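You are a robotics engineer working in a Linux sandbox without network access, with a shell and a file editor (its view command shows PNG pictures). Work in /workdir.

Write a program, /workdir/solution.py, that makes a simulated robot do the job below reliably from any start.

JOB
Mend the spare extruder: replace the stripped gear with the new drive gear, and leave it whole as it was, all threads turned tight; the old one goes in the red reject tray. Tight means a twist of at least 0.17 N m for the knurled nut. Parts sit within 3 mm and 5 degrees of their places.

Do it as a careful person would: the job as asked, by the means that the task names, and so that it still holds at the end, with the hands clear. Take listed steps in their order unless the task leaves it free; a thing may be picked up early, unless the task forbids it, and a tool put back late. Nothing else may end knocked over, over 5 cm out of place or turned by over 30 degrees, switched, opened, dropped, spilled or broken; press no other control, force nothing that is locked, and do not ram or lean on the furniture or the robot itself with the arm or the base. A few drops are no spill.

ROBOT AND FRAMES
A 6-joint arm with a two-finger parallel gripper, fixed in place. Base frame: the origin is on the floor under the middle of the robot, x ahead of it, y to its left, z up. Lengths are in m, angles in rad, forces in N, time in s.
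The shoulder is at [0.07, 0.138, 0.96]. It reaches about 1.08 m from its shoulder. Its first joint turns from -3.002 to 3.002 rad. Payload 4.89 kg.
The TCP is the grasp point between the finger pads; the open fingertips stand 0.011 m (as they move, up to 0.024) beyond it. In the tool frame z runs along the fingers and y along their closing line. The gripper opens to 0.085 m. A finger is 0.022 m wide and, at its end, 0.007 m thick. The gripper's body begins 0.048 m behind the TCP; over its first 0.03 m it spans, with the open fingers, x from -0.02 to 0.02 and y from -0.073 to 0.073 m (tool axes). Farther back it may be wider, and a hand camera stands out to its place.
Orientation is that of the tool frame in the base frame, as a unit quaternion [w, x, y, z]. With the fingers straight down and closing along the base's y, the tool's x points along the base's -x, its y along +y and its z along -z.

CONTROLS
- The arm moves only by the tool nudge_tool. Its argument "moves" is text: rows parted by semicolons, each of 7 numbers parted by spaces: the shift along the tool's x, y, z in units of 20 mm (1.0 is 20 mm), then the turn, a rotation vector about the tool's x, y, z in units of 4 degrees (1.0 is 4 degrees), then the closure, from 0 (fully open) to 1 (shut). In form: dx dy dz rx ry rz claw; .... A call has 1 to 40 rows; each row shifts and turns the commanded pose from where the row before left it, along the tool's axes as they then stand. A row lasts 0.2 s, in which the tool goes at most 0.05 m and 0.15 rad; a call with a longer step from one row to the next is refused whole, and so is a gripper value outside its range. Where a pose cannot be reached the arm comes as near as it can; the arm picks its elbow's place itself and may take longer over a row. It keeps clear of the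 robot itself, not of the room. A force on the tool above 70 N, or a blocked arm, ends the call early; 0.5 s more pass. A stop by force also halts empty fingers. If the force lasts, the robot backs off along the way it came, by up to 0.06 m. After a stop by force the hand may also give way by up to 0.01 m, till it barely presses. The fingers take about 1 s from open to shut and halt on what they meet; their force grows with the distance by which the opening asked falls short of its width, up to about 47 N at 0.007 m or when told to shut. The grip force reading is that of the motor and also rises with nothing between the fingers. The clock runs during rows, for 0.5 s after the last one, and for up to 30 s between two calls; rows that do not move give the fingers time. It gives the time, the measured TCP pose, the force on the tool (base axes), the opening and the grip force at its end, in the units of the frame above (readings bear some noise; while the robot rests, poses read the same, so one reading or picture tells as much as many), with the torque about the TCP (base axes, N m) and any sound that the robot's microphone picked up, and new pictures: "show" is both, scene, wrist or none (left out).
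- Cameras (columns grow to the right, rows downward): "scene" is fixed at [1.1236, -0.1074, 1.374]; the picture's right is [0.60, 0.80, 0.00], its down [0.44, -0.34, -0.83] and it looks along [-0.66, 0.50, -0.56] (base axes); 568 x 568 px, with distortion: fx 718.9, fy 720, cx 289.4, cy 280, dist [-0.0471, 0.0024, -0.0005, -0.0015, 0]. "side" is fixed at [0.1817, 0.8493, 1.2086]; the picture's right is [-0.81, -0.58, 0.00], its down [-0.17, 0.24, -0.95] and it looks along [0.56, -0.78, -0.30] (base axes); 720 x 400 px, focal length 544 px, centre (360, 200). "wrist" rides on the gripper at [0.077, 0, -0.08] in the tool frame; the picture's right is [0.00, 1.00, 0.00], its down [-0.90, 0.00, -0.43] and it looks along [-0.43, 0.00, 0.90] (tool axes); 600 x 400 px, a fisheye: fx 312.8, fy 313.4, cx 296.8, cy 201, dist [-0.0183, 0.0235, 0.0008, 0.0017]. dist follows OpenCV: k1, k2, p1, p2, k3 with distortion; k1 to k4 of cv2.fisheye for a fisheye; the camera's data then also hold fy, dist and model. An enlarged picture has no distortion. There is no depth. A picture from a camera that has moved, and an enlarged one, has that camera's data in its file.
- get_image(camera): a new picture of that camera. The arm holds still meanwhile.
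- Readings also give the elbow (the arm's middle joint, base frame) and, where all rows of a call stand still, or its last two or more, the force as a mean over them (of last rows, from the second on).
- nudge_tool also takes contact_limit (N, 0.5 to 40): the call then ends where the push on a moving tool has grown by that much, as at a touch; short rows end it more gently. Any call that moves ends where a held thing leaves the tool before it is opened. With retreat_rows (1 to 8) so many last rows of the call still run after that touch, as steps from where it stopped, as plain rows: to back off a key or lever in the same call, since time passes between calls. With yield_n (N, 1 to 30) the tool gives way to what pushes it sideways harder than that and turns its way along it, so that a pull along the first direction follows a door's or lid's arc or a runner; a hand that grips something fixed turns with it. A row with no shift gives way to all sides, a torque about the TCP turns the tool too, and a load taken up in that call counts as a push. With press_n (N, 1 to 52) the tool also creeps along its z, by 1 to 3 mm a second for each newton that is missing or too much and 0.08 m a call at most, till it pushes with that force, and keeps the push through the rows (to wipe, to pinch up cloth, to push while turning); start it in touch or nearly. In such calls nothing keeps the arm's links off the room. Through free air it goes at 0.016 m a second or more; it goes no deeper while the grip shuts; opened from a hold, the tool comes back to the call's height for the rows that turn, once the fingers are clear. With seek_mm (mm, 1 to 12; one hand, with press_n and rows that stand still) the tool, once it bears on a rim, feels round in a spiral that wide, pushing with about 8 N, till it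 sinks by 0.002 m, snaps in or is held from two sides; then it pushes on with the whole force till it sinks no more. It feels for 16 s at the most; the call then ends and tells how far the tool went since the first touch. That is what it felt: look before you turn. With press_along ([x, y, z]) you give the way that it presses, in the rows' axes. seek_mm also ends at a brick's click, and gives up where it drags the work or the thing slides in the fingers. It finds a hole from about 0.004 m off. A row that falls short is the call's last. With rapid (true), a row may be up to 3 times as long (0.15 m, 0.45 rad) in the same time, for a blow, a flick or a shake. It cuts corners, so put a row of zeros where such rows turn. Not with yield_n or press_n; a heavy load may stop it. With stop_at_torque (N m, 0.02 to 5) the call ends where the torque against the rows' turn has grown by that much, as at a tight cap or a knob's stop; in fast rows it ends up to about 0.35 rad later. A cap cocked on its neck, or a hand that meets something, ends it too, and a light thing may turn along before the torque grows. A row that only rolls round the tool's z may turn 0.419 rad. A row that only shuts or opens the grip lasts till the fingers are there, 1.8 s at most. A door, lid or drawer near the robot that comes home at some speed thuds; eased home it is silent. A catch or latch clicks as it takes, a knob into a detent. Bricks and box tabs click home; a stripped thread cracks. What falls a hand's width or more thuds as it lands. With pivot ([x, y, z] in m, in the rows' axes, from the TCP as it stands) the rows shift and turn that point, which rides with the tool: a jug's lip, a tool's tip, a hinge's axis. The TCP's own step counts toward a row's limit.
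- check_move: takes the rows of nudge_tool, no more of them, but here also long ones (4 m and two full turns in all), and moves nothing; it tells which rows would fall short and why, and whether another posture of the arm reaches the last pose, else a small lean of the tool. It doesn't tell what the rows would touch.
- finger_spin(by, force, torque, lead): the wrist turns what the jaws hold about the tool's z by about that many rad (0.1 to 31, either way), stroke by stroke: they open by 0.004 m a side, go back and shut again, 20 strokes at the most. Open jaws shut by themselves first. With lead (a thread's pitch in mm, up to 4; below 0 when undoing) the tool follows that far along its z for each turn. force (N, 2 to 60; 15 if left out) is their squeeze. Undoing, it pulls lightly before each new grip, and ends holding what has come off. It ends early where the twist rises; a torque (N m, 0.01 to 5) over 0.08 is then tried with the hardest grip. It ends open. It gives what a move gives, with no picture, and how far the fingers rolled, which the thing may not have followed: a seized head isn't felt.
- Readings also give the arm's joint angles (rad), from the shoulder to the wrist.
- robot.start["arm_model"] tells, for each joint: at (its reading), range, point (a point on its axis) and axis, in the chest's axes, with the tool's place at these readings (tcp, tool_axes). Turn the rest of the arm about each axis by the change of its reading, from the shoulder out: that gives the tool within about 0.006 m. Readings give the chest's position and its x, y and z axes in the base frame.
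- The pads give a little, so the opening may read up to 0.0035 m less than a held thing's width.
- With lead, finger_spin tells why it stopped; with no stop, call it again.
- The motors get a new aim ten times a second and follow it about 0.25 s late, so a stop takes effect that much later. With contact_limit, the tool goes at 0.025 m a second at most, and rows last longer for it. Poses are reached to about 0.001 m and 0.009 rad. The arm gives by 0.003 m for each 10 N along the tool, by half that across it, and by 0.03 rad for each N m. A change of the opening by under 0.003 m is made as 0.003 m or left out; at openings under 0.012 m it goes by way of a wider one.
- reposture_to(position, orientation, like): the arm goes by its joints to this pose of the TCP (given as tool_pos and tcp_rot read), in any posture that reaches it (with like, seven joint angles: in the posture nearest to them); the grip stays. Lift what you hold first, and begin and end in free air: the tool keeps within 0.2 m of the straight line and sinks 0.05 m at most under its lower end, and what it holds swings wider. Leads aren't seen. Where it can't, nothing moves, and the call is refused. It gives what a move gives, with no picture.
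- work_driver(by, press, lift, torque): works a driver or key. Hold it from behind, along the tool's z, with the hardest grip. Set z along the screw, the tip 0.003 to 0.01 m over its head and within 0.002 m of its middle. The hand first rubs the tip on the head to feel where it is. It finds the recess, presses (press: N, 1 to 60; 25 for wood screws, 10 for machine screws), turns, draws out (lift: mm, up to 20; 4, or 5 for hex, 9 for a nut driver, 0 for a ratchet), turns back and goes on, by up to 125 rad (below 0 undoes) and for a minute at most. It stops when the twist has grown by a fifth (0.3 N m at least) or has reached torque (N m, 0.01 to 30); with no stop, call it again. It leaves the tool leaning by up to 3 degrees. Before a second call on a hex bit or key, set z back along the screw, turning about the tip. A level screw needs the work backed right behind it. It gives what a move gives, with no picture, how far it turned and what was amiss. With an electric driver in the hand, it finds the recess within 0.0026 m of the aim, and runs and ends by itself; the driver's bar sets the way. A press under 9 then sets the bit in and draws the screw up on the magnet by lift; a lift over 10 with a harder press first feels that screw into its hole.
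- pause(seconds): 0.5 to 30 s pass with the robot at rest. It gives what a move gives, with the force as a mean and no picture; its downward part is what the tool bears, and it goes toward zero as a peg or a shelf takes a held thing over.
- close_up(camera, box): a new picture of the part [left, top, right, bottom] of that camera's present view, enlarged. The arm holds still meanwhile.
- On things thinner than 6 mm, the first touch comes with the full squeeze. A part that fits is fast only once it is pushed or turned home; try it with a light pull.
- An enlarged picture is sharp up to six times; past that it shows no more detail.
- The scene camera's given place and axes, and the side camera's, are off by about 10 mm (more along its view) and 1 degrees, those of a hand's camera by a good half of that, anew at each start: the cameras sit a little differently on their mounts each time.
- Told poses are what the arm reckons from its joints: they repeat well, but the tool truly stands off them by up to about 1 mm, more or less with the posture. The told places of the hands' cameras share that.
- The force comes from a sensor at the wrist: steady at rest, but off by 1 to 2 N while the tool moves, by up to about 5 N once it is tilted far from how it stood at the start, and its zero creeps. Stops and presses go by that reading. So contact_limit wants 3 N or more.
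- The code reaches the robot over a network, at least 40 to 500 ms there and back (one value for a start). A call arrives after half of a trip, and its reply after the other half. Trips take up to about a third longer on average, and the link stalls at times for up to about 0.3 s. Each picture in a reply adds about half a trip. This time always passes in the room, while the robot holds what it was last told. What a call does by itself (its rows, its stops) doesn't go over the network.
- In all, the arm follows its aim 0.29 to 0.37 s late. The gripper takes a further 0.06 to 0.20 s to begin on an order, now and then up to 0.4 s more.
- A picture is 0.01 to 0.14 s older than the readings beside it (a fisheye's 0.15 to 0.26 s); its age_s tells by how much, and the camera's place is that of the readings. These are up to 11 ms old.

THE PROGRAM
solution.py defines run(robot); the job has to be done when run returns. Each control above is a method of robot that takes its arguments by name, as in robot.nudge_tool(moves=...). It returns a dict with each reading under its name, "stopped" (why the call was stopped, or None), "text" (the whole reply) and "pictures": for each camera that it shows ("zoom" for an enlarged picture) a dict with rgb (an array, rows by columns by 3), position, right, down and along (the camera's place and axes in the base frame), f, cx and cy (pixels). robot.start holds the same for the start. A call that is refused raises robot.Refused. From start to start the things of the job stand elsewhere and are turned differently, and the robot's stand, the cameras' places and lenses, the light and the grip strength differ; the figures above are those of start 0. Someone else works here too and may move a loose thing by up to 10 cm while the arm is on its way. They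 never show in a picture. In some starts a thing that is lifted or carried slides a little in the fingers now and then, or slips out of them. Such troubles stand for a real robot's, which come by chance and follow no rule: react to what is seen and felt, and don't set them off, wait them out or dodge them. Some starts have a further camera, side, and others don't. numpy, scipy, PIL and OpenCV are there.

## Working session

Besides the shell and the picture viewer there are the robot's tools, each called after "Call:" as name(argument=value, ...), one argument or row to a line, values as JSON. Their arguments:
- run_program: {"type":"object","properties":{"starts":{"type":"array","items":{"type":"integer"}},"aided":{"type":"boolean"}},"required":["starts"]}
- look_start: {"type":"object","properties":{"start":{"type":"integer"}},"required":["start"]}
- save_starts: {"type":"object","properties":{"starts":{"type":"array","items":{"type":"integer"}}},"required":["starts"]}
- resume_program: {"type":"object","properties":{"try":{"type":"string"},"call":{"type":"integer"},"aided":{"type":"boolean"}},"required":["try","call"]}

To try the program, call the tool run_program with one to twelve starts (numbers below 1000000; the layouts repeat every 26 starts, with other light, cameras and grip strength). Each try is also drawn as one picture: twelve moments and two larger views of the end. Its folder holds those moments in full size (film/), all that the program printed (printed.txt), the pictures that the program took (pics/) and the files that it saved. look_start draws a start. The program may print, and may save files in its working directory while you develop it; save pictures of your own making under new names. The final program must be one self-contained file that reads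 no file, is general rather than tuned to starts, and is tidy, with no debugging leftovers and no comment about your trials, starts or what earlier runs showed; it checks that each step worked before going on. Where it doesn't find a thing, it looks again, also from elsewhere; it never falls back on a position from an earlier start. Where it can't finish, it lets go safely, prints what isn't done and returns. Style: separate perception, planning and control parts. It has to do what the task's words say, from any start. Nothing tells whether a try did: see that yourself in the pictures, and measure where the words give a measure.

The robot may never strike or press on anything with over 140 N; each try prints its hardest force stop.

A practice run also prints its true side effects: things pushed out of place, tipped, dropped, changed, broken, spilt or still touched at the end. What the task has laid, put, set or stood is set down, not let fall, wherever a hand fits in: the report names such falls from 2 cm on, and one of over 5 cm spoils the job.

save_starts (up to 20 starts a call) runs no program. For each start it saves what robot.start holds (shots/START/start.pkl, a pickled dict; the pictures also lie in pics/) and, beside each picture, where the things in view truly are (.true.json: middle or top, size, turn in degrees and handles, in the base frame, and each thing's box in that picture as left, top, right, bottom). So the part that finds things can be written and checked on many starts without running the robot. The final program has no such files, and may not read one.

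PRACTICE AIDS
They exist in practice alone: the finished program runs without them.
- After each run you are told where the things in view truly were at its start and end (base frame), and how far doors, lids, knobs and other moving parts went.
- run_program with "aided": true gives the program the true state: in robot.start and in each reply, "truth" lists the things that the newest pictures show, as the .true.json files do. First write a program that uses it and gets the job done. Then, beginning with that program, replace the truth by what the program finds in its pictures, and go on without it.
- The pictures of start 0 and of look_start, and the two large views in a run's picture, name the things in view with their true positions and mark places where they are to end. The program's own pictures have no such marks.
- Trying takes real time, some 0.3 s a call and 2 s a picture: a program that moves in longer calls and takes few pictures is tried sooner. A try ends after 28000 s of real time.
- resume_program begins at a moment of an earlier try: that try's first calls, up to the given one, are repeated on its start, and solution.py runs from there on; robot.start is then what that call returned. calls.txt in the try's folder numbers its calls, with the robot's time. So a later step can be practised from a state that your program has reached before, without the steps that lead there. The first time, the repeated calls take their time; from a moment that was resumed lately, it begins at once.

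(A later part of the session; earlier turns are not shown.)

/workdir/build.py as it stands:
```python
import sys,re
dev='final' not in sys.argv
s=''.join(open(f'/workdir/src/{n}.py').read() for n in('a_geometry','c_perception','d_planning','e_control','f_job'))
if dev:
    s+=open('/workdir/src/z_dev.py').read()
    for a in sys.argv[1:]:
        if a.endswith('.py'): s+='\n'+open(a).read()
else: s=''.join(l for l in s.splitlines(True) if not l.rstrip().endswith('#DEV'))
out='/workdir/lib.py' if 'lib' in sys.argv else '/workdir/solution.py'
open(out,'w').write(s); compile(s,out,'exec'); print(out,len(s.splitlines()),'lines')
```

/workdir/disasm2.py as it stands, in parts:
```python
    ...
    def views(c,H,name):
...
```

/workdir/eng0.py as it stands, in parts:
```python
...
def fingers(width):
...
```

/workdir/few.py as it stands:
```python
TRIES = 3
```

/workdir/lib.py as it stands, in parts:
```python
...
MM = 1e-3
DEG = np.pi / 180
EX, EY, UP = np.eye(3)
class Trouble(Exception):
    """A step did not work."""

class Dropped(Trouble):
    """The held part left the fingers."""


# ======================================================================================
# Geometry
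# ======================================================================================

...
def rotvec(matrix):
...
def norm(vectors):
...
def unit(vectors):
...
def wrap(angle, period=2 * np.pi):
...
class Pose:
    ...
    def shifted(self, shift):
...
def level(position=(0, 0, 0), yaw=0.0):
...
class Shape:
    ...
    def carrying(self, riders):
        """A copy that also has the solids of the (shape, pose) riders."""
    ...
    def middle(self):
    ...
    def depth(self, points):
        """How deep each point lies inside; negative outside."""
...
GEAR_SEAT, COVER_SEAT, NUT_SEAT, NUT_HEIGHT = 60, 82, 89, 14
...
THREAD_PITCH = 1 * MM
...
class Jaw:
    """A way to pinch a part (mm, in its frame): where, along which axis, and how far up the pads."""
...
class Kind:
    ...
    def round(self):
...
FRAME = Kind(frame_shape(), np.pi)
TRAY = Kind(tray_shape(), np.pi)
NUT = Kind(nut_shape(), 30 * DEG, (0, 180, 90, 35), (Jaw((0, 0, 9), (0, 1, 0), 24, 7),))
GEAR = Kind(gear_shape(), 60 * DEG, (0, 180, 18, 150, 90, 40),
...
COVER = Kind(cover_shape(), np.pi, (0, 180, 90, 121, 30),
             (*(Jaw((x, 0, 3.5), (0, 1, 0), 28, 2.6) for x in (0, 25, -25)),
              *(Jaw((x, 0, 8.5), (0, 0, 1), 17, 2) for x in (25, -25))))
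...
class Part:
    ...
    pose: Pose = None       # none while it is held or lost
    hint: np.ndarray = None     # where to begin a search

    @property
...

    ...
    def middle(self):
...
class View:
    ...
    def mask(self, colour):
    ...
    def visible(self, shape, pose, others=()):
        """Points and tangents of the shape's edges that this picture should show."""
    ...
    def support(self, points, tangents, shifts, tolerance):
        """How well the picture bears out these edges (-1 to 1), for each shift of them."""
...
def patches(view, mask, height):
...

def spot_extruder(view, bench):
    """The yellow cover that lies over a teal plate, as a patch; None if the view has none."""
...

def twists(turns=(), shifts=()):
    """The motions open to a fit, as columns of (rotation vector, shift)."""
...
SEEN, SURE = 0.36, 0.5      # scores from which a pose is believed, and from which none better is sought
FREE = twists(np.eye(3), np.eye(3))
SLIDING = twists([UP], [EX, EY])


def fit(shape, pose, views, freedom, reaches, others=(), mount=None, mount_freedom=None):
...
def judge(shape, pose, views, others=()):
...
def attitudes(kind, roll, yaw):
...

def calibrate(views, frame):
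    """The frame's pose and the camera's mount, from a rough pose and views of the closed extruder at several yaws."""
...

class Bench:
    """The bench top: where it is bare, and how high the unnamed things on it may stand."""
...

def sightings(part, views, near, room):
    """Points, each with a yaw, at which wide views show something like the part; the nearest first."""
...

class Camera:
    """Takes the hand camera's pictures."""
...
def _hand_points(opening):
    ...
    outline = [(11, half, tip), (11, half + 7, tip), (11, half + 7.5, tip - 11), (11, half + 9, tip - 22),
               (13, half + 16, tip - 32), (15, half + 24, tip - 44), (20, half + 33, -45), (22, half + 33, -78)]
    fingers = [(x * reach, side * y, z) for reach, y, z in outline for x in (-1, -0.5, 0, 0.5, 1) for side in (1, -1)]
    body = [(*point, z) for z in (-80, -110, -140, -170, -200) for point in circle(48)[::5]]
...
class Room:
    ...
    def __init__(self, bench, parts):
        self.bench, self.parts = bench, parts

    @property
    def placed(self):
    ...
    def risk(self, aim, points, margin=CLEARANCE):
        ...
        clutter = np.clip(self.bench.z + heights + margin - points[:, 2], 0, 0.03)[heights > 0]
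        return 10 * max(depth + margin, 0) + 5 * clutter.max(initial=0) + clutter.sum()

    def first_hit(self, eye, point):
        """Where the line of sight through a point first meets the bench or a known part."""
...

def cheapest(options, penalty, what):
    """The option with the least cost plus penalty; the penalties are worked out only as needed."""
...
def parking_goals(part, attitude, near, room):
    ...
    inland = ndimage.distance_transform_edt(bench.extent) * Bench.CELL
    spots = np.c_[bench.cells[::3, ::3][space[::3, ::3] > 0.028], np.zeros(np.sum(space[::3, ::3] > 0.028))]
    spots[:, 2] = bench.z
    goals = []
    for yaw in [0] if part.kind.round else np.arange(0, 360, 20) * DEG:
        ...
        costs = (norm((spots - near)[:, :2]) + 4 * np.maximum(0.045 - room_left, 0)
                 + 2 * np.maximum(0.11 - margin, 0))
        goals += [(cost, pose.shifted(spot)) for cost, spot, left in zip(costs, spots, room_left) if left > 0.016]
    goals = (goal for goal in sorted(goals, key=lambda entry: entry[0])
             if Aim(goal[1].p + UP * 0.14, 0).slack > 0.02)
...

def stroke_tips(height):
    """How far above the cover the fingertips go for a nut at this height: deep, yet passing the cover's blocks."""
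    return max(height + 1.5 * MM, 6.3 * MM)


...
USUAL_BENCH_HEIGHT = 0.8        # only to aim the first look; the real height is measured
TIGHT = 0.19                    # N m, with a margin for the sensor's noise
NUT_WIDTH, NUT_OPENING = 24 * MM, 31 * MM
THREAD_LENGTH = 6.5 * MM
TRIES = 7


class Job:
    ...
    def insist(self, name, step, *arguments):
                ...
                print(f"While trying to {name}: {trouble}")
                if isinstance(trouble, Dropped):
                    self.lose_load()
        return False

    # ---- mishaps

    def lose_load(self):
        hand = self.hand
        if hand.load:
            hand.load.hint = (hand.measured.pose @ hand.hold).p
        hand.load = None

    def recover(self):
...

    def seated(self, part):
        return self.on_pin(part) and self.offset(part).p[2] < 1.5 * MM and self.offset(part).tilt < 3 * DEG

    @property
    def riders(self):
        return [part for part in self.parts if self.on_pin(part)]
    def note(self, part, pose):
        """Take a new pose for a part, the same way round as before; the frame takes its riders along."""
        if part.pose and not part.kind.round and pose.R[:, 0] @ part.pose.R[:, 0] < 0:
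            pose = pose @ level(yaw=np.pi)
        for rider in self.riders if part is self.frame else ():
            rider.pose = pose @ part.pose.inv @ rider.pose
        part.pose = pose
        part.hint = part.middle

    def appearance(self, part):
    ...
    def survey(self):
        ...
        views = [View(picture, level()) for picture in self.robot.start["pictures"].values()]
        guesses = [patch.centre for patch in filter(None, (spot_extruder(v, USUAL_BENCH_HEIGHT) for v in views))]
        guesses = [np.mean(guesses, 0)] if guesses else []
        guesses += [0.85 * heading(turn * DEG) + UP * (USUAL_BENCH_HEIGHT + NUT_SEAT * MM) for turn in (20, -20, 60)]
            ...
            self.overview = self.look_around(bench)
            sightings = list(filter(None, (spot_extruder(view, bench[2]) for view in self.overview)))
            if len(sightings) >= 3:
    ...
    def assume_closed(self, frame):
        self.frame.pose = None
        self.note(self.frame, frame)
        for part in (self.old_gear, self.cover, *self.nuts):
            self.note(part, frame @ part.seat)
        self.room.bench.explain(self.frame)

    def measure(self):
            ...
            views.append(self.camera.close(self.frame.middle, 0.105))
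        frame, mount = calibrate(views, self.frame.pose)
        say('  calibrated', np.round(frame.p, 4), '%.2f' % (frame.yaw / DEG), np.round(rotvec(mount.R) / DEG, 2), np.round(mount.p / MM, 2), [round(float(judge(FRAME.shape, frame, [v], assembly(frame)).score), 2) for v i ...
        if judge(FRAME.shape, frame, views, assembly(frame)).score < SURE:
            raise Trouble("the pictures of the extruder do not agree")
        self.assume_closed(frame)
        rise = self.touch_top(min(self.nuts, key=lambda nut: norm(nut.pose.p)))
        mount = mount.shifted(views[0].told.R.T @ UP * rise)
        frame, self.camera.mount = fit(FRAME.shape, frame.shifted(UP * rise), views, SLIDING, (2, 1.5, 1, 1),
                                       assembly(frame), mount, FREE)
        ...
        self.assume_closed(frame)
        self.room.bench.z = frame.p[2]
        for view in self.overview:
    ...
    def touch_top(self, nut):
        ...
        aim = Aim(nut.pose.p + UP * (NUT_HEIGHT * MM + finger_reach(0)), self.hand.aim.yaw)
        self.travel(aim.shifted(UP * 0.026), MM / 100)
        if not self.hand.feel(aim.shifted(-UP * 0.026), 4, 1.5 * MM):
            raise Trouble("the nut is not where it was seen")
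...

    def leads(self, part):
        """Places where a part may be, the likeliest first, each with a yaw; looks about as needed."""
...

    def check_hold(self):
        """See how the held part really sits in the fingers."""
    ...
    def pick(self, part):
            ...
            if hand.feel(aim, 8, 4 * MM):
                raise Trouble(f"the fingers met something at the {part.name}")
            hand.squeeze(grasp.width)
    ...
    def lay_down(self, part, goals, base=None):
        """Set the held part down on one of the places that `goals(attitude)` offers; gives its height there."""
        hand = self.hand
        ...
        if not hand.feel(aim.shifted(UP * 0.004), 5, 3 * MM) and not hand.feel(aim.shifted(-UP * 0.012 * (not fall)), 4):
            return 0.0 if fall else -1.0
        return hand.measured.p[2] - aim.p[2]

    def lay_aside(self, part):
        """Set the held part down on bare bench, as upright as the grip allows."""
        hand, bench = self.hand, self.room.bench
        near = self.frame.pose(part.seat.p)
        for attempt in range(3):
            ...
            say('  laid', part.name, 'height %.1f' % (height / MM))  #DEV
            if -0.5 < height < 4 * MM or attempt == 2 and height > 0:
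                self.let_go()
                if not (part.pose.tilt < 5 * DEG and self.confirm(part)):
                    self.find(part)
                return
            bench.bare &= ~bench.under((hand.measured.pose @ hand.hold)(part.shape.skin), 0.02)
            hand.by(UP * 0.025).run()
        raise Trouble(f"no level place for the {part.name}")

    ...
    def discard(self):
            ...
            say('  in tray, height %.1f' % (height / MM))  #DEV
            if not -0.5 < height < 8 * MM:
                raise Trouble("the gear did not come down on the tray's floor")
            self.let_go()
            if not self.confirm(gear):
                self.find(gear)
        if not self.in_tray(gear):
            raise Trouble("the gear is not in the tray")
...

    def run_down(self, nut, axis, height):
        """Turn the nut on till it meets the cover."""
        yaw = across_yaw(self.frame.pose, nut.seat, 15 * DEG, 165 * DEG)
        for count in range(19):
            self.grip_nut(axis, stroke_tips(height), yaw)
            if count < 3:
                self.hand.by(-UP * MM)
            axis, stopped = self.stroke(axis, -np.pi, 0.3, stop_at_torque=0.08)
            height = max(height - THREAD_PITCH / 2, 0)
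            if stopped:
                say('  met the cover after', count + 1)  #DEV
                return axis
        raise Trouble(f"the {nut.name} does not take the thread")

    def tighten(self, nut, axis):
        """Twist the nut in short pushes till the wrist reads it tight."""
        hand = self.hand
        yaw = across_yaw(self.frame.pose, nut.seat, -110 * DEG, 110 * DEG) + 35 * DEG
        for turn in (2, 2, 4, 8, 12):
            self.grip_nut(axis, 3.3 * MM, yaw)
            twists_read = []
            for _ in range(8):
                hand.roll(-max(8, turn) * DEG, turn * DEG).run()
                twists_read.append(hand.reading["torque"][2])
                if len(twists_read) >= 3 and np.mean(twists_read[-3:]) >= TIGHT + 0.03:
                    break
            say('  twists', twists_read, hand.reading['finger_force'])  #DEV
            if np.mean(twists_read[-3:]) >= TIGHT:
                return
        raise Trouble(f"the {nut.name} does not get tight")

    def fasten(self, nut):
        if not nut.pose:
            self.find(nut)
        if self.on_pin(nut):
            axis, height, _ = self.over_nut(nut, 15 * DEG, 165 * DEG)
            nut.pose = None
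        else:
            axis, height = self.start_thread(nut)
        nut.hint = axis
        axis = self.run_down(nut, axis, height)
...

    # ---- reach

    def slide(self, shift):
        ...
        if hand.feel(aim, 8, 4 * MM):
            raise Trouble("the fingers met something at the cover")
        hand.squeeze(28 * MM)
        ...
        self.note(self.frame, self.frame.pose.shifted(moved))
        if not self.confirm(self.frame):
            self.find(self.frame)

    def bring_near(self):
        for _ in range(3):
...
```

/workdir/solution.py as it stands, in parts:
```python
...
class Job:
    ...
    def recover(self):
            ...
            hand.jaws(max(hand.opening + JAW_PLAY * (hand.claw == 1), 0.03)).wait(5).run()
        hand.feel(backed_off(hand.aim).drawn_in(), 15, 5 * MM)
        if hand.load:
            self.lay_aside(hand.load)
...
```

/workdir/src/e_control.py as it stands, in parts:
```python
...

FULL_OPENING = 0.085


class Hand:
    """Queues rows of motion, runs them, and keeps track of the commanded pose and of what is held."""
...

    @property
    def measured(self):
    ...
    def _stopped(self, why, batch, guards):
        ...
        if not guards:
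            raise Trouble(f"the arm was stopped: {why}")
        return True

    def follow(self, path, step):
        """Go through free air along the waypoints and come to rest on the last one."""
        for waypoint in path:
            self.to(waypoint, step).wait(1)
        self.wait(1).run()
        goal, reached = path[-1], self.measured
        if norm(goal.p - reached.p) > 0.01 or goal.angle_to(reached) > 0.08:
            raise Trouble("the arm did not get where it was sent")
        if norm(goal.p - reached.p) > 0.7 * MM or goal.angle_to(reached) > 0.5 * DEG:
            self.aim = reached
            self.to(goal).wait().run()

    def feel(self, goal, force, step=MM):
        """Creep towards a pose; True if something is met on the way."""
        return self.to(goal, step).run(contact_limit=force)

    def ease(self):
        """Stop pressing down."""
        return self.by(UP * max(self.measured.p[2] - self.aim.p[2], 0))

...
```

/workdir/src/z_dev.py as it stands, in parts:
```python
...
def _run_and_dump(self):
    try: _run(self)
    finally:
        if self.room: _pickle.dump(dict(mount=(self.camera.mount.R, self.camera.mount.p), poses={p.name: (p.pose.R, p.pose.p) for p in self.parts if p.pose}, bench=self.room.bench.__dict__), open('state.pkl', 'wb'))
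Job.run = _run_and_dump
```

```bash
cd /workdir; cp -r src /tmp/src_bak1; cat > /tmp/ed1.py <<'E'
import re
def sub(path, old, new, count=1):
    s = open(path).read()
    assert s.count(old) >= 1, (path, old[:60])
    assert count != 1 or s.count(old) == 1, (path, 'many', old[:60])
    open(path, 'w').write(s.replace(old, new))
def between(path, start, end, new):
    s = open(path).read()
    i = s.index(start); j = s.index(end, i + 1) if end else len(s)
    open(path, 'w').write(s[:i] + new + s[j:])
A, C, D, E, F = (f'/workdir/src/{n}.py' for n in ('a_geometry', 'c_perception', 'd_planning', 'e_control', 'f_job'))
E
cat > /tmp/e.py <<'EOF'
exec(open('/tmp/ed1.py').read())
# hand model
sub(D, '''               (13, half + 16, tip - 32), (15, half + 24, tip - 44), (20, half + 33, -45), (22, half + 33, -78)]
''', '''               (13, half + 16, tip - 32), (14, half + 24, tip - 41),
               *np.linspace((14, half + 32, tip - 47), (16, min(64 + half / 5, 70), -62 - 0.3 * opening), 4)]
''')
# survey
between(C, 'def spot_extruder', 'def twists', '''def spot_extruder(views, bench):
    """Patches of the yellow cover over the teal plate, at most one a view, on which the views agree best."""
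    def covers(view):
        plates = [p for p in patches(view, view.mask("teal"), bench + 57 * MM) if 0.04 < p.length < 0.22]
        return [p for p in patches(view, view.mask("yellow"), bench + NUT_SEAT * MM) if 0.06 < p.length < 0.2
                and any(norm(p.centre - plate.centre) < 0.09 for plate in plates)]

    seen = [sorted(covers(view), key=lambda p: -p.length) for view in views]
    groups = [[near[0] for near in ([p for p in found if norm(p.centre - seed.centre) < 0.07] for found in seen) if near]
              for seed in itertools.chain(*seen)]
    return max(groups, key=lambda group: sum(p.length ** 3 for p in group), default=[])


''')
between(C, 'def calibrate', 'class Bench', '''def reconcile(views, places, frame, freedom, mount, mount_freedom):
    """The frame's pose and the camera's mount, given the place at which each view has the closed extruder."""
    # Each view sees it displaced by the mount's error, which turns with the hand.
    rows = np.vstack([np.c_[freedom[3:], -view.pose.R @ mount_freedom[3:]] for view in views])
    motion, error = np.split(np.linalg.lstsq(rows, np.ravel(places - frame.p), rcond=None)[0], [freedom.shape[1]])
    frame, mount = frame.shifted(freedom[3:] @ motion), mount @ level(mount_freedom[3:] @ error)
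    frame, mount = fit(FRAME.shape, frame, views, freedom, (4, 3, 3, 2, 2, 1.5, 1, 1), assembly(frame),
                       mount, mount_freedom)
    say('  calibrated', np.round(frame.p, 4), '%.2f' % (frame.yaw / DEG), np.round(rotvec(mount.R) / DEG, 2), np.round(mount.p / MM, 2), [round(float(judge(FRAME.shape, frame, [v], assembly(frame)).score), 2) for v in views])  #DEV
    if judge(FRAME.shape, frame, views, assembly(frame)).score < SURE:
        raise Trouble("the pictures of the extruder do not agree")
    return frame, mount


def calibrate(views, frame):
    """The frame's pose and the camera's mount, from views at several yaws. These leave the height uncertain."""
    cover = frame @ level(UP * COVER_SEAT * MM)
    shape = COVER.shape.carrying([(shape, cover.inv @ pose) for shape, pose in assembly(frame) if shape is NUT.shape])
    guesses = [cover @ level(yaw=turn * DEG) for turn in (0, 3, -3, 6, -6)]
    seen = [best_match(shape, guesses, cube(0.027, 0.003, 0.018), 2 * MM, [view], UPRIGHT).pose for view in views]
    frame = level(frame.p, np.angle(sum(np.exp(1j * pose.yaw) for pose in seen)))
    sideways = [EX, unit(np.cross(EX, views[0].told.R.T @ views[0].tool.R[:, 2]))]
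    places = np.array([pose.p for pose in seen]) - UP * COVER_SEAT * MM
    return reconcile(views, places, frame, UPRIGHT, level(), twists(np.eye(3), sideways))


def triangulate(sightings):
    """The point nearest to the lines of sight of patches seen from several places; whole patches count most."""
    across = [(np.eye(3) - np.outer(*[unit(p.centre - p.eye)] * 2)) * p.length ** 6 for p in sightings]
    return np.linalg.solve(sum(across), sum(a @ p.eye for a, p in zip(across, sightings)))


''')
sub(C, '''SLIDING = twists([UP], [EX, EY])
''', '''UPRIGHT = twists([UP], np.eye(3))
SLIDING = twists([UP], [EX, EY])
''')
sub(F, '''        guesses = [patch.centre for patch in filter(None, (spot_extruder(v, USUAL_BENCH_HEIGHT) for v in views))]
''', '''        guesses = [patch.centre for patch in spot_extruder(views, USUAL_BENCH_HEIGHT)]
''')
sub(F, '''list(filter(None, (spot_extruder(view, bench[2]) for view in self.overview)))''', '''spot_extruder(self.overview, bench[2])''')
between(F, '''        frame, mount = calibrate(views, self.frame.pose)''', '''        self.room.bench.z = frame.p[2]''', '''        frame, mount = calibrate(views, self.frame.pose)
        self.assume_closed(frame)
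        rise = self.touch_top(min(self.nuts, key=lambda nut: norm(nut.pose.p)))
        say('  touched', '%.2f' % (rise / MM))  #DEV
        places = np.array([frame.p] * len(views))
        frame, self.camera.mount = reconcile(views, places, frame.shifted(UP * rise), SLIDING, mount, FREE)
        self.assume_closed(frame)
''')
sub(F, '''aim.shifted(UP * 0.026), MM / 100)
        if not self.hand.feel(aim.shifted(-UP * 0.026)''', '''aim.shifted(UP * 0.033), MM / 100)
        if not self.hand.feel(aim.shifted(-UP * 0.033)''')
EOF
python3 /tmp/e.py; python3 build.py lib; grep -h "touched" runs/02[34]*/log.txt | awk '{print $4}' | tr '\n' ' '; cat t1.py
```

```text
/workdir/lib.py 1949 lines
-2.73 -4.59 10.26 2.86 -1.75 2.57 5.91 0.79 4.28 -19.50 from off import *
lib.say=lambda *a,**k: print(*a,end=' ')
import warnings
def ortho(V,c,b):
    v=V[c]; px=v.project(np.dstack([b.cells,np.full(b.bare.shape,b.z)])).astype(np.float32)
    return cv2.remap(v.rgb,px,None,cv2.INTER_LINEAR), v.inside(px)
ims=[]
for s in map(int,sys.argv[2:]):
    run=f'runs/{sys.argv[1]}_start{s}'; mount,poses,b=state(run); V=load(run)
    w=[c for c,k in zip(V.calls,V.cams) if k=='wrist'][:6]
    z=[c for c,k in zip(V.calls,V.cams) if k=='zoom'][:4]
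    t=time.time(); views=[V[c] for c in z]
    S=list(filter(None,(spot_extruder(V[c],0.82) for c in w))); c0=triangulate(S)-UP*NUT_SEAT*MM; f0=level(c0,np.angle(sum(np.exp(2j*p.yaw) for p in S))/2)
    frame,mount=calibrate(views,f0); print(len(S),np.round((f0.p-frame.p)/MM),'%.1f'%((f0.yaw-frame.yaw)/DEG),end=' '); T=truth(views[0],'gear cover')[0]['centre']
    print(s,np.round((frame.p[:2]-T[:2])/MM,1),'%.2f'%judge(FRAME.shape,frame,views,assembly(frame)).score,'%.1fs'%(time.time()-t),end=' ')
    for c in w: V[c].remount(state(run)[0])
    t=time.time(); b=Bench([V[c] for c in w],np.r_[frame.p[:2],0.82]); print('%.1fs'%(time.time()-t))
    O=[ortho(V,c,b) for c in w]; A=np.array([np.where(m[...,None],o,np.nan) for o,m in O])
    with warnings.catch_warnings():
        warnings.simplefilter('ignore'); im=np.nan_to_num(np.nanmedian(A,0)).astype(np.uint8)
    im=cv2.resize(im,None,fx=2,fy=2); 
    bare=cv2.resize(b.bare.astype(np.uint8),None,fx=2,fy=2,interpolation=0)
    cs=cv2.findContours(bare,cv2.RETR_LIST,cv2.CHAIN_APPROX_NONE)[0]; cv2.drawContours(im,cs,-1,(0,255,0),1)
    h=cv2.resize(b.heights,None,fx=2,fy=2,interpolation=0)
    for lev,col in((0.025,(0,0,255)),(0.1,(255,0,255))):
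        cs=cv2.findContours((h>lev).astype(np.uint8),cv2.RETR_LIST,cv2.CHAIN_APPROX_NONE)[0]; cv2.drawContours(im,cs,-1,col,1)
    im=np.ascontiguousarray(im[::-1,::-1]); cv2.putText(im,str(s),(5,22),0,0.7,(255,255,0),2); ims.append(im)
sheet(ims,4,400,'v/m2.png')
```

```bash
cd /workdir; cat > t9.py <<'E'
from off import *
for run in sorted(glob.glob('runs/02[34]_start*'), key=lambda r:int(r.split('start')[1])):
    V=load(run)
    w=[c for c,k in zip(V.calls,V.cams) if k=='wrist'][:6]
    z=[c for c,k in zip(V.calls,V.cams) if k=='zoom'][:4]
    views=[V[c] for c in z]; T=np.array(truth(V[w[0]],'gear cover')[0]['centre'])
    S=spot_extruder([V[c] for c in w],0.82); c0=triangulate(S)-UP*NUT_SEAT*MM; f0=level(c0,np.angle(sum(np.exp(2j*p.yaw) for p in S))/2)
    print(run[5:],len(S),np.round((c0-[T[0],T[1],0.82])/MM),end=' ')
    try:
        frame,mount=calibrate(views,f0); print(np.round((frame.p-[T[0],T[1],0.82])/MM,1),end=' ')
        frame,mount=reconcile(views,np.array([frame.p]*4),frame.shifted(UP*(0.8196-frame.p[2])),SLIDING,mount,FREE)
        print(np.round((frame.p[:2]-T[:2])/MM,1),'%.2f'%judge(FRAME.shape,frame,views,assembly(frame)).score,'yaw %.1f'%(wrap(frame.yaw-truth(V[w[0]],'gear cover')[0]['yaw']*DEG,np.pi)/DEG), np.round(rotvec(mount.R)/DEG,1), np.round(mount.p/MM,1))
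    except Trouble as t: print(t)
E
python3 t9.py
```

```text
023_start0 6 [ 0.  1. 10.] [ 0.9  0.2 -2.1] [0.9 0.2] 0.68 yaw 0.1 [ 0.9 -0.2  0.2] [-1.7 -7.6 -5.5]
023_start1 6 [ 2. -2. -5.] [-0.3 -0.4 -9.2] [-0.2 -0.5] 0.67 yaw 0.7 [ 0.5  1.  -0.8] [ -3.5  -0.8 -10. ]
023_start2 6 [ 1. -3. -8.] [-0.3  0.6 -7.1] [-0.3  0.6] 0.66 yaw -0.1 [-0.   0.1  0.1] [ 7.6 -0.1 -7.5]
023_start3 6 [-2. -1. -1.] [0.5 0.3 9.7] [0.5 0.3] 0.70 yaw -0.4 [-0.2 -0.2 -0.1] [ 0.3  3.7 12.9]
023_start4 6 [-3. -1. -6.] [-1.6 -1.2 -0.3] [-1.6 -1.2] 0.66 yaw 0.5 [ 0.3  0.1 -0.4] [3.5 3.5 1.8]
023_start5 6 [ 1. -0.  0.] [-0.2  0.3  1. ] [-0.2  0.3] 0.67 yaw -0.1 [ 0.1 -0.   0.1] [-0.4 -2.1  0.6]
023_start6 6 [ 1. -2. -9.] [ 0.8 -0.1 -2.2] [ 0.8 -0.1] 0.67 yaw -0.5 [-0.5  0.4 -0.1] [-1.7  0.2 -1.9]
023_start7 6 [-0.  3. -7.] [-0.1  0.5  1.8] [-0.1  0.5] 0.66 yaw -0.3 [-0.1 -0.3 -0.3] [-2.1  3.   3.9]
023_start8 6 [-2.  3. -6.] [-0.5  0.6 -2.3] [-0.5  0.6] 0.59 yaw 0.0 [-0.1 -0.6  0.7] [-1.1 -0.3 -2.3]
023_start10 6 [-2.  2. -3.] [-1.  -0.4 -1.2] [-1.  -0.3] 0.66 yaw 0.7 [ 0.1 -0.5 -1. ] [ 3.2 -1.3 -1.5]
023_start11 6 [-4.  2. -3.] [ -0.    0.4 -10. ] [-0.   0.4] 0.63 yaw -0.5 [ 0.2 -0.   0.5] [ -6.3   1.2 -10.1]
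023_start12 6 [ -1.   1. -10.] [-0.2 -0.6 -3.1] [-0.2 -0.6] 0.68 yaw 0.2 [-0.2 -0.2  0.4] [ 0.3  2.4 -1.9]
024_start13 4 [  1.   3. -14.] [ 0.3 -0.8 -3.6] [ 0.3 -0.8] 0.70 yaw -0.7 [-0.6 -1.   0.2] [ 2.9  0.9 -3.1]
024_start14 4 [  0.   7. -11.] [0.7 1.1 6.2] [0.7 1.1] 0.63 yaw 0.5 [ 0.1 -0.5 -0.5] [1.2 4.5 9.4]
024_start15 6 [ 0. -2. -1.] [ 0.4 -0.9  2.1] [ 0.4 -0.9] 0.67 yaw 0.4 [ 0.  -0.1  0.3] [0.7 0.  2.8]
024_start16 6 [-2. -0. -6.] [-0.5 -0.4  4.5] [-0.5 -0.4] 0.68 yaw -0.3 [-0.4 -0.1  0.7] [1.9 1.6 6.2]
024_start17 5 [ -0.   0. -15.] [  0.5   0.7 -10.7] [0.5 0.7] 0.62 yaw 0.3 [-0.4  0.   0.5] [ 1.8  3.5 -9.7]
024_start18 5 [ -0.   1. -12.] [-0.  -0.7 -3.3] [ 0.  -0.7] 0.71 yaw -0.3 [-0.2 -0.8  0.3] [ 4.1  1.7 -2.4]
024_start19 6 [ 3. -4.  3.] [-0.5 -0.2  1.3] [-0.1 -0.2] 0.64 yaw -0.1 [ 0.   0.7 -0.1] [ 0.6 -6.3 -1.1]
024_start20 6 [  0.  -1. -16.] [ 0.6  0.1 -3.6] [0.6 0.1] 0.68 yaw 0.1 [-0.3  0.3 -0.2] [ 3.9  3.8 -1.7]
024_start21 6 [ 2. -1. -7.] [-0.1  0.9 -7.1] [-0.1  0.9] 0.69 yaw -0.7 [ 0.9 -0.   0. ] [ 4.4  3.2 -5.8]
024_start22 6 [ 1.  1. -2.] [ 0.7  0.6 -0.8] [0.7 0.6] 0.71 yaw 0.8 [ 0.3 -0.1 -0.5] [ 0.1 -1.  -0.9]
024_start23 6 [  1.  -1. -12.] [ 0.3 -0.  -3.9] [ 0.3 -0. ] 0.67 yaw -0.5 [-0.4  0.  -0.3] [ 3.9  0.6 -3.6]
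024_start24 6 [1. 5. 9.] [-3.3 -1.7 19.1] [ 0.7 -0.7] 0.68 yaw 0.4 [ 0.1 -0.7  0.2] [-0.1 -0.8 21.6]
```

```bash
cd /workdir; cat > t10.py <<'E'
import re,glob,numpy as np
for run in sorted(glob.glob('runs/024_start*')):
    R=[]
    for l in open(run+'/log.txt'):
        m=re.search(r'\[(\d+) ([\d.]+)\]\s+run .* yaw (\S+) F .* Tz (\S+) w (\S+) (\S+)',l)
        if m and float(m[6])<1 and float(m[5])>0.03: R.append([float(m[i]) for i in (2,3,4)])
    R=np.array(R)
    if len(R)<40: continue
    t,y,T=R.T; A=np.c_[np.ones(len(t)),t/1000,np.cos(np.radians(y)),np.sin(np.radians(y))]
    ok=np.abs(T)<0.1; x=np.linalg.lstsq(A[ok],T[ok],rcond=None)[0]
    print(run,len(R),np.round(x,3),'res %.3f'%(T-A@x)[ok].std(),'raw %.3f'%T[ok].std())
E
python3 t10.py
```

```text
runs/024_start13 61 [-0.005  0.003  0.005 -0.   ] res 0.009 raw 0.009
runs/024_start14 50 [-0.009  0.059  0.002 -0.   ] res 0.009 raw 0.009
runs/024_start15 67 [ 0.022 -0.004  0.007 -0.005] res 0.012 raw 0.014
runs/024_start16 70 [ 0.006 -0.001  0.002  0.002] res 0.009 raw 0.010
runs/024_start17 90 [ 0.008 -0.016 -0.005 -0.003] res 0.012 raw 0.013
runs/024_start18 73 [0.01  0.028 0.002 0.002] res 0.013 raw 0.015
runs/024_start19 93 [ 0.001 -0.008 -0.005  0.006] res 0.018 raw 0.019
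runs/024_start20 74 [-0.003 -0.015 -0.     0.002] res 0.010 raw 0.011
runs/024_start21 126 [ 0.014 -0.003 -0.002 -0.001] res 0.013 raw 0.013
runs/024_start22 86 [-0.002 -0.001  0.003  0.001] res 0.010 raw 0.011
runs/024_start23 86 [-0.008 -0.012  0.006  0.002] res 0.018 raw 0.019
runs/024_start24 118 [ 0.008 -0.031  0.007 -0.007] res 0.021 raw 0.022
```

```bash
cd /workdir; cat > /tmp/e.py <<'EOF'
exec(open('/tmp/ed1.py').read())
sub(C, 'cube(0.027, 0.003, 0.018)', 'cube(0.024, 0.003)')
# troubles
sub(A, '''class Dropped(Trouble):
    """The held part left the fingers."""
''', '''class Dropped(Trouble):
    """The held part left the fingers."""


class Bumped(Trouble):
    """The hand met something where none was expected."""
''')
sub(A, '''    hint: np.ndarray = None     # where to begin a search
''', '''    last: Pose = None       # where it was last known to be
''')
sub(A, '''(Jaw((0, 0, 9), (0, 1, 0), 24, 7),))''', '''(Jaw((0, 0, 9), (0, 1, 0), 24, 4),))''')
# guarded end of travel
between(E, '    def follow(self', '    def feel(self', '''    def follow(self, path, step):
        """Go through free air along the waypoints, feeling the way for the last stretch, and come to rest."""
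        *way, start, goal = self.aim, *path
        for waypoint in (*way[1:], start) if way else ():
            self.to(waypoint, step).wait(1)
        if norm(goal.p - start.p) > WARY_STRETCH:
            self.to(goal.blend(start, WARY_STRETCH / norm(goal.p - start.p)), step)
        self.run()
        if norm(self.reading["ft_force"]) > BUMP or self.to(goal, 5 * MM).wait().run(contact_limit=BUMP):
            self.aim = self.measured
            raise Bumped("the hand met something on its way")
        reached = self.measured
        if norm(goal.p - reached.p) > 0.01 or goal.angle_to(reached) > 0.08:
            raise Bumped("the arm did not get where it was sent")
        if norm(goal.p - reached.p) > 0.7 * MM or goal.angle_to(reached) > 0.5 * DEG:
            self.aim = reached
            self.to(goal).wait().run()

''')
sub(E, '''FULL_OPENING = 0.085
''', '''FULL_OPENING = 0.085
WARY_STRETCH = 0.03
BUMP = 12.0         # N
''')
sub(E, '''raise Trouble(f"the arm was stopped''', '''raise Bumped(f"the arm was stopped''')
sub(E, '''    def ease(self):''', '''    def twist(self, readings=1):
        """The torque about the vertical, as a mean over the last reading and further ones at rest."""
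        values = [self.reading["torque"][2]]
        for _ in range(readings - 1):
            self.wait(1).run()
            values.append(self.reading["torque"][2])
        return np.mean(values)

    def ease(self):''')
# room
sub(D, '''        self.bench, self.parts = bench, parts
''', '''        self.bench, self.parts = bench, parts
        self.snags = []         # poses of the tool in which it met something
''')
sub(D, '''        return 10 * max(depth + margin, 0) + 5 * clutter.max(initial=0) + clutter.sum()
''', '''        snags = sum(norm(snag.p - aim.p) < 0.02 and snag.angle_to(aim) < 25 * DEG for snag in self.snags)
        return 10 * max(depth + margin, 0) + 5 * clutter.max(initial=0) + clutter.sum() + 0.2 * snags
''')
between(D, '    def first_hit', 'def cheapest', '''    def floor(self, centre, radius, step):
        """Points on the bench, or on what stands on it, within a radius of a place."""
        points = centre + cube(radius, step, 0)
        points = points[norm(points - centre) <= radius]
        points[:, 2] = ground = self.bench.z + self.bench.read(self.bench.ground, points)
        for height in self.bench.z + np.arange(0.002, 0.1, 0.002):
            inside = self.depth(np.c_[points[:, :2], np.full(len(points), height)]) > 0
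            points[inside, 2] = np.maximum(height + MM, ground[inside])
        return points


''')
between(D, 'def stroke_tips', None, '''def stroke_tips(height):
    """How far above the cover the fingertips go for a nut at this height: on its knurl, yet passing the cover's blocks."""
    return np.clip(height + 6.5 * MM, 8.5 * MM, 11.5 * MM)
''')
sub(D, '''    spots = np.c_[bench.cells[::3, ::3][space[::3, ::3] > 0.028], np.zeros(np.sum(space[::3, ::3] > 0.028))]
    spots[:, 2] = bench.z
''', '''    spots = bench.cells[::3, ::3][space[::3, ::3] > 0.028]
    spots = np.c_[spots, np.full(len(spots), bench.z)][norm(spots - near[:2]) < 0.33]
''')
# job
sub(F, '''                if isinstance(trouble, Dropped):
                    self.lose_load()
''', '''                if isinstance(trouble, Dropped):
                    self.lose_load()
                if isinstance(trouble, Bumped) and self.room:
                    self.room.snags.append(self.hand.measured)
''')
sub(F, '''hand.load.hint = (hand.measured.pose @ hand.hold).p''', '''hand.load.last = hand.measured.pose @ hand.hold''')
sub(F, '''        if hand.load:
            self.lay_aside(hand.load)
''', '''        if hand.load:
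            self.check_hold()
            self.lay_aside(hand.load)
''')
between(F, '    def seated(self', '    @property', '''    def seated(self, part):
        skin = part.shape.skin
        return self.on_pin(part) and (self.offset(part)(skin) - skin)[:, 2].max() < 2.4 * MM

''')
sub(F, '''        if part.pose and not part.kind.round and pose.R[:, 0] @ part.pose.R[:, 0] < 0:''', '''        if part.last and not part.kind.round and pose.R[:, 0] @ part.last.R[:, 0] < 0:''')
sub(F, '''            rider.pose = pose @ part.pose.inv @ rider.pose
        part.pose = pose
        part.hint = part.middle
''', '''            rider.pose = rider.last = pose @ part.pose.inv @ rider.pose
        part.pose = part.last = pose
''')
sub(F, '''        self.frame.pose = None
        self.note(self.frame, frame)
        for part in (self.old_gear, self.cover, *self.nuts):
            self.note(part, frame @ part.seat)
''', '''        self.frame.pose = self.frame.last = frame
        for part in (self.old_gear, self.cover, *self.nuts):
            part.pose = part.last = frame @ part.seat
''')
between(F, '    def leads(self', '    def check_hold', '''    def locate_again(self, part):
        if not self.confirm(part):
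            self.find(part)

    def leads(self, part):
        """Places where a part may be, the likeliest first, each with a yaw; looks about as needed."""
        room = self.room
        if not part.last:
            yield from sightings(part, self.overview, self.frame.middle, room.bench)
        elif part.pose or room.depth(part.last(part.shape.skin) - UP * 4 * MM).max() > 0:
            yield part.last(part.shape.middle), part.last.yaw
        near = (part.last or self.frame.pose).p * [1, 1, 0] + UP * room.bench.z
        if part is not self.frame:
            part.pose = None
        views, close = [], []
        for turn in (-45, 45):
            close.append(self.look_at(near, SEARCH_RADIUS, 0.2, bearing(near) + turn * DEG))
            views.append(self.camera.wide())
        if part.colour is None:
            yield from scan(part.kind, close, room.floor(near, SEARCH_RADIUS, 2.5 * MM), room.others(part))
        yield from sightings(part, views, near, room.bench)
        yield from sightings(part, self.look_around(self.frame.pose.p), near, room.bench)

    def find(self, part):
        """Measure a part's full pose from two sides, searching for it if need be."""
        radius, distance = part.shape.radius + 0.02, 0.05 + 0.4 * part.shape.radius
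        for point, yaw in self.leads(part):
            kind, others = self.appearance(part)
            views = [self.look_at(point, radius, distance)]
            views.append(self.look_at(point, radius, distance, unlike=self.hand.aim))
            match = locate(kind, point, yaw, views, others)
            pose = match.pose if kind.jaws else level([*match.pose.p[:2], self.room.bench.z], match.pose.yaw)
            say('  find', part.name, np.round(point, 3), np.round(pose.p, 4), 'tilt %.1f' % (pose.tilt / DEG), '%.2f' % match.score, truth=(part, pose, views[1], others))  #DEV
            taken = any(shape is part.shape and norm(other.p - pose.p) < 0.01 for shape, other in others)
            if match.score >= SEEN and has_colour(part, pose, views[0]) and not taken:
                self.note(part, pose)
                if part.seat and norm(self.offset(part).p) < 0.025:
                    self.locate_again(self.frame)
                    self.note(part, pose)
                self.room.bench.explain(part)
                return
        raise Trouble(f"the {part.name} was not found")

''')
sub(F, '''                raise Trouble(f"the fingers met something at the {part.name}")''', '''                raise Bumped(f"the fingers met something at the {part.name}")''')
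sub(F, '''            raise Trouble("the fingers met something at the cover")''', '''            raise Bumped("the fingers met something at the cover")''')
sub(F, '''        finally:
            part.pose = None
''', '''        finally:
            part.pose = None
        self.check_hold()
''')
sub(F, '''that `goals(attitude)` offers; gives its height there."""''', '''that `goals(attitude)` offers.

        Gives how much higher than planned it came to bear; infinite if it met nothing."""''')
sub(F, '''            return 0.0 if fall else -1.0
''', '''            return 0.0 if fall else np.inf
''')
sub(F, '''            if -0.5 < height < 4 * MM or attempt == 2 and height > 0:
                self.let_go()
                if not (part.pose.tilt < 5 * DEG and self.confirm(part)):
                    self.find(part)
                return
            bench.bare &= ~bench.under((hand.measured.pose @ hand.hold)(part.shape.skin), 0.02)
            hand.by(UP * 0.025).run()
''', '''            if height < (4, 4, 12)[attempt] * MM:
                self.let_go()
                if not (part.pose.tilt < 5 * DEG and self.confirm(part)):
                    self.find(part)
                return
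            self.room.spoilt.append((hand.measured.pose @ hand.hold)(part.shape.middle))
            hand.by(UP * 0.025).run()
            self.check_hold()
''')
sub(F, '''        hand, bench = self.hand, self.room.bench
        near = self.frame.pose(part.seat.p)''', '''        hand, near = self.hand, self.frame.pose(part.seat.p)''')
sub(D, '''        self.snags = []         # poses of the tool in which it met something
''', '''        self.snags = []         # poses of the tool in which it met something
        self.spoilt = []        # places where a part did not come to rest on the bench
''')
sub(D, '''                 + 2 * np.maximum(0.11 - margin, 0))
''', '''                 + 2 * np.maximum(0.11 - margin, 0)
                 + sum(0.15 * (norm((spots - place)[:, :2]) < 0.05) for place in room.spoilt))
''')
sub(F, '''            if not -0.5 < height < 8 * MM:''', '''            if height > 8 * MM:''')
sub(F, '''            if not self.confirm(gear):
                self.find(gear)
''', '''            self.locate_again(gear)
''')
sub(F, '''        if not self.confirm(self.frame):
            self.find(self.frame)

    def bring_near''', '''        self.locate_again(self.frame)

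    def bring_near''')
between(F, '    def run_down(self', '    # ---- reach', '''    def run_down(self, nut, axis, height):
        """Turn the nut on till it bears on the cover, and tighten it."""
        yaw = across_yaw(self.frame.pose, nut.seat, 15 * DEG, 165 * DEG)
        for count in range(20):
            self.grip_nut(axis, stroke_tips(height), yaw)
            if count < 3:
                self.hand.by(-UP * MM)
            axis, stopped = self.stroke(axis, -np.pi, 0.3, stop_at_torque=0.08)
            height = max(height - THREAD_PITCH / 2, 0)
            nut.last = level(axis + UP * height)
            if stopped:  #DEV
                say('  met the cover after', count + 1)  #DEV
            if stopped and self.tighten(nut, axis):
                return
        raise Trouble(f"the {nut.name} does not take the thread")

    def tighten(self, nut, axis):
        """Twist the nut in short pushes till the wrist reads it tight; False if it is still running freely."""
        hand = self.hand
        yaw = across_yaw(self.frame.pose, nut.seat, -110 * DEG, 110 * DEG) + 32 * DEG
        hand.jaws(NUT_OPENING).wait(1).run()
        zero = hand.twist(5)
        for rate, enough in ((2, 0.21), (2, 0.2), (4, 0.2), (8, 0.19), (8, 0.19), (2, 0.18), (2, TIGHT)):
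            self.grip_nut(axis, 6 * MM, yaw)
            pushes = []
            while len(pushes) < 3 or len(pushes) < 8 and np.mean(pushes[-3:]) < 0.23:
                hand.roll(-8 * DEG, rate * DEG).run()
                pushes.append(hand.twist() - zero)
            say('  twists', np.round(pushes, 2), 'zero %.3f' % zero, hand.reading['finger_force'])  #DEV
            if np.mean(pushes[-3:]) >= enough:
                return True
            if np.mean(pushes[-3:]) < 0.06:
                return False
        raise Trouble(f"the {nut.name} does not get tight")

    def fasten(self, nut):
        if not nut.pose:
            self.find(nut)
        if self.on_pin(nut):
            axis, height, _ = self.over_nut(nut, 15 * DEG, 165 * DEG)
            nut.pose = None
        else:
            axis, height = self.start_thread(nut)
        self.run_down(nut, axis, height)
        self.hand.jaws(NUT_OPENING).by(UP * HOVER, 0.01).run()
        nut.pose = nut.last
        self.find(nut)
        say('  offset', np.round(self.offset(nut).p / MM, 1), '%.1f' % (self.offset(nut).tilt / DEG))  #DEV
        if not self.seated(nut):
            if self.on_pin(nut):
                self.unscrew(nut)
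            raise Trouble(f"the {nut.name} did not come down on the cover")

''')
sub(F, '''TIGHT = 0.19                    # N m, with a margin for the sensor's noise
''', '''TIGHT = 0.17                    # N m; more is sought first, as a margin for the sensor's noise
''')
sub(F, '''TRIES = 7
''', '''SEARCH_RADIUS = 0.13
TRIES = 7
''')
between(C, 'def sightings', 'class Camera', '''def apart(places, count):
    """The first few of these (point, yaw) places that do not lie on each other."""
    kept = []
    for point, yaw in places:
        if all(norm(point - other) > 0.02 for other, _ in kept):
            kept.append((point, yaw))
        if len(kept) == count:
            break
    return kept


def sightings(part, views, near, bench):
    """Points, each with a yaw, at which wide views show a patch like the part; the likeliest first."""
    size = 0.144 if part.kind is FRAME else np.ptp(part.shape.skin[:, 0])
    height = bench.z + (0.057 if part.kind is FRAME else part.shape.middle[2])
    found = [patch for view in views for patch in patches(
        view, view.mask(part.colour) if part.colour else (~bench.wood_mask(view)).astype(np.uint8), height)
        if 0.6 * size < patch.length < 1.7 * size]
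    found.sort(key=lambda patch: norm(patch.centre - near) + 3 * abs(patch.length - size))
    return apart(((patch.centre, patch.yaw) for patch in found), 3)


def scan(kind, views, floor, others):
    """Points over the floor points at which the views show the edges of a round part; the likeliest first."""
    centre, best, middles = floor.mean(0), np.full(len(floor), -1.0), floor.copy()
    for attitude in (pose for roll in kind.rolls for pose in attitudes(kind, roll, 0)[::1 + 2 * (roll % 180 > 0)]):
        pose = attitude.shifted(centre - attitude(kind.shape.middle) * [1, 1, 0] - UP * attitude(kind.shape.skin)[:, 2].min())
        scores = []
        for view in views:
            points, tangents = view.visible(kind.shape, pose)
            few = np.linspace(0, len(points) - 1, 50).astype(int)
            scores.append(view.support(points[few], tangents[few], floor - centre, 1.5 * MM) if len(points) else best * 0)
        better = np.mean(scores, 0) > best
        best[better] = np.mean(scores, 0)[better]
        middles[better] = floor[better] + pose(kind.shape.middle) - centre
    for shape, pose in others:
        best[(norm(middles - pose(shape.middle)) < 0.012) & (shape is kind.shape)] = -1
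    return apart(((point, 0.0) for point in middles[np.argsort(-best)]), 4)


''')
EOF
python3 /tmp/e.py; python3 build.py lib;  python3 build.py few.py; sed -n '/def follow/,/def feel/p' src/e_control.py
```

```text
/workdir/lib.py 2018 lines
/workdir/solution.py 2020 lines
    def follow(self, path, step):
        """Go through free air along the waypoints, feeling the way for the last stretch, and come to rest."""
        *way, start, goal = self.aim, *path
        for waypoint in (*way[1:], start) if way else ():
            self.to(waypoint, step).wait(1)
        if norm(goal.p - start.p) > WARY_STRETCH:
            self.to(goal.blend(start, WARY_STRETCH / norm(goal.p - start.p)), step)
        self.run()
        if norm(self.reading["ft_force"]) > BUMP or self.to(goal, 5 * MM).wait().run(contact_limit=BUMP):
            self.aim = self.measured
            raise Bumped("the hand met something on its way")
        reached = self.measured
        if norm(goal.p - reached.p) > 0.01 or goal.angle_to(reached) > 0.08:
            raise Bumped("the arm did not get where it was sent")
        if norm(goal.p - reached.p) > 0.7 * MM or goal.angle_to(reached) > 0.5 * DEG:
            self.aim = reached
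            self.to(goal).wait().run()

    def feel(self, goal, force, step=MM):
```

```bash
cd /workdir; cat > /tmp/e.py <<'EOF'
exec(open('/tmp/ed1.py').read())
between(E, '        *way, start, goal = self.aim, *path', '        self.run()\n        if norm(self.reading["ft_force"])', '''        *way, goal = path
        for waypoint in way:
            self.to(waypoint, step).wait(1)
        distance = norm(goal.p - self.aim.p)
        if distance > WARY_STRETCH:
            self.to(goal.blend(self.aim, WARY_STRETCH / distance), step)
''')
sub(F, '''            nut.last = level(axis + UP * height)
''', '')
sub(F, '''        for count in range(20):
            self.grip_nut(''', '''        for count in range(20):
            nut.last = level(axis + UP * height)
            self.grip_nut(''')
sub(F, 'UP * 4 * MM).max() > 0', 'UP * 8 * MM).max() > 0')
sub(F, '''        hand.feel(backed_off(hand.aim).drawn_in(), 15, 5 * MM)
''', '''        if hand.feel(backed_off(hand.aim).drawn_in(), 15, 5 * MM) and hand.load:
            self.let_go()
''')
EOF
python3 /tmp/e.py; python3 build.py lib;  python3 build.py few.py; python3 -m pyflakes solution.py 2>&1 | head
```

```text
/workdir/lib.py 2020 lines
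/workdir/solution.py 2022 lines
python3.13: No module named pyflakes
```

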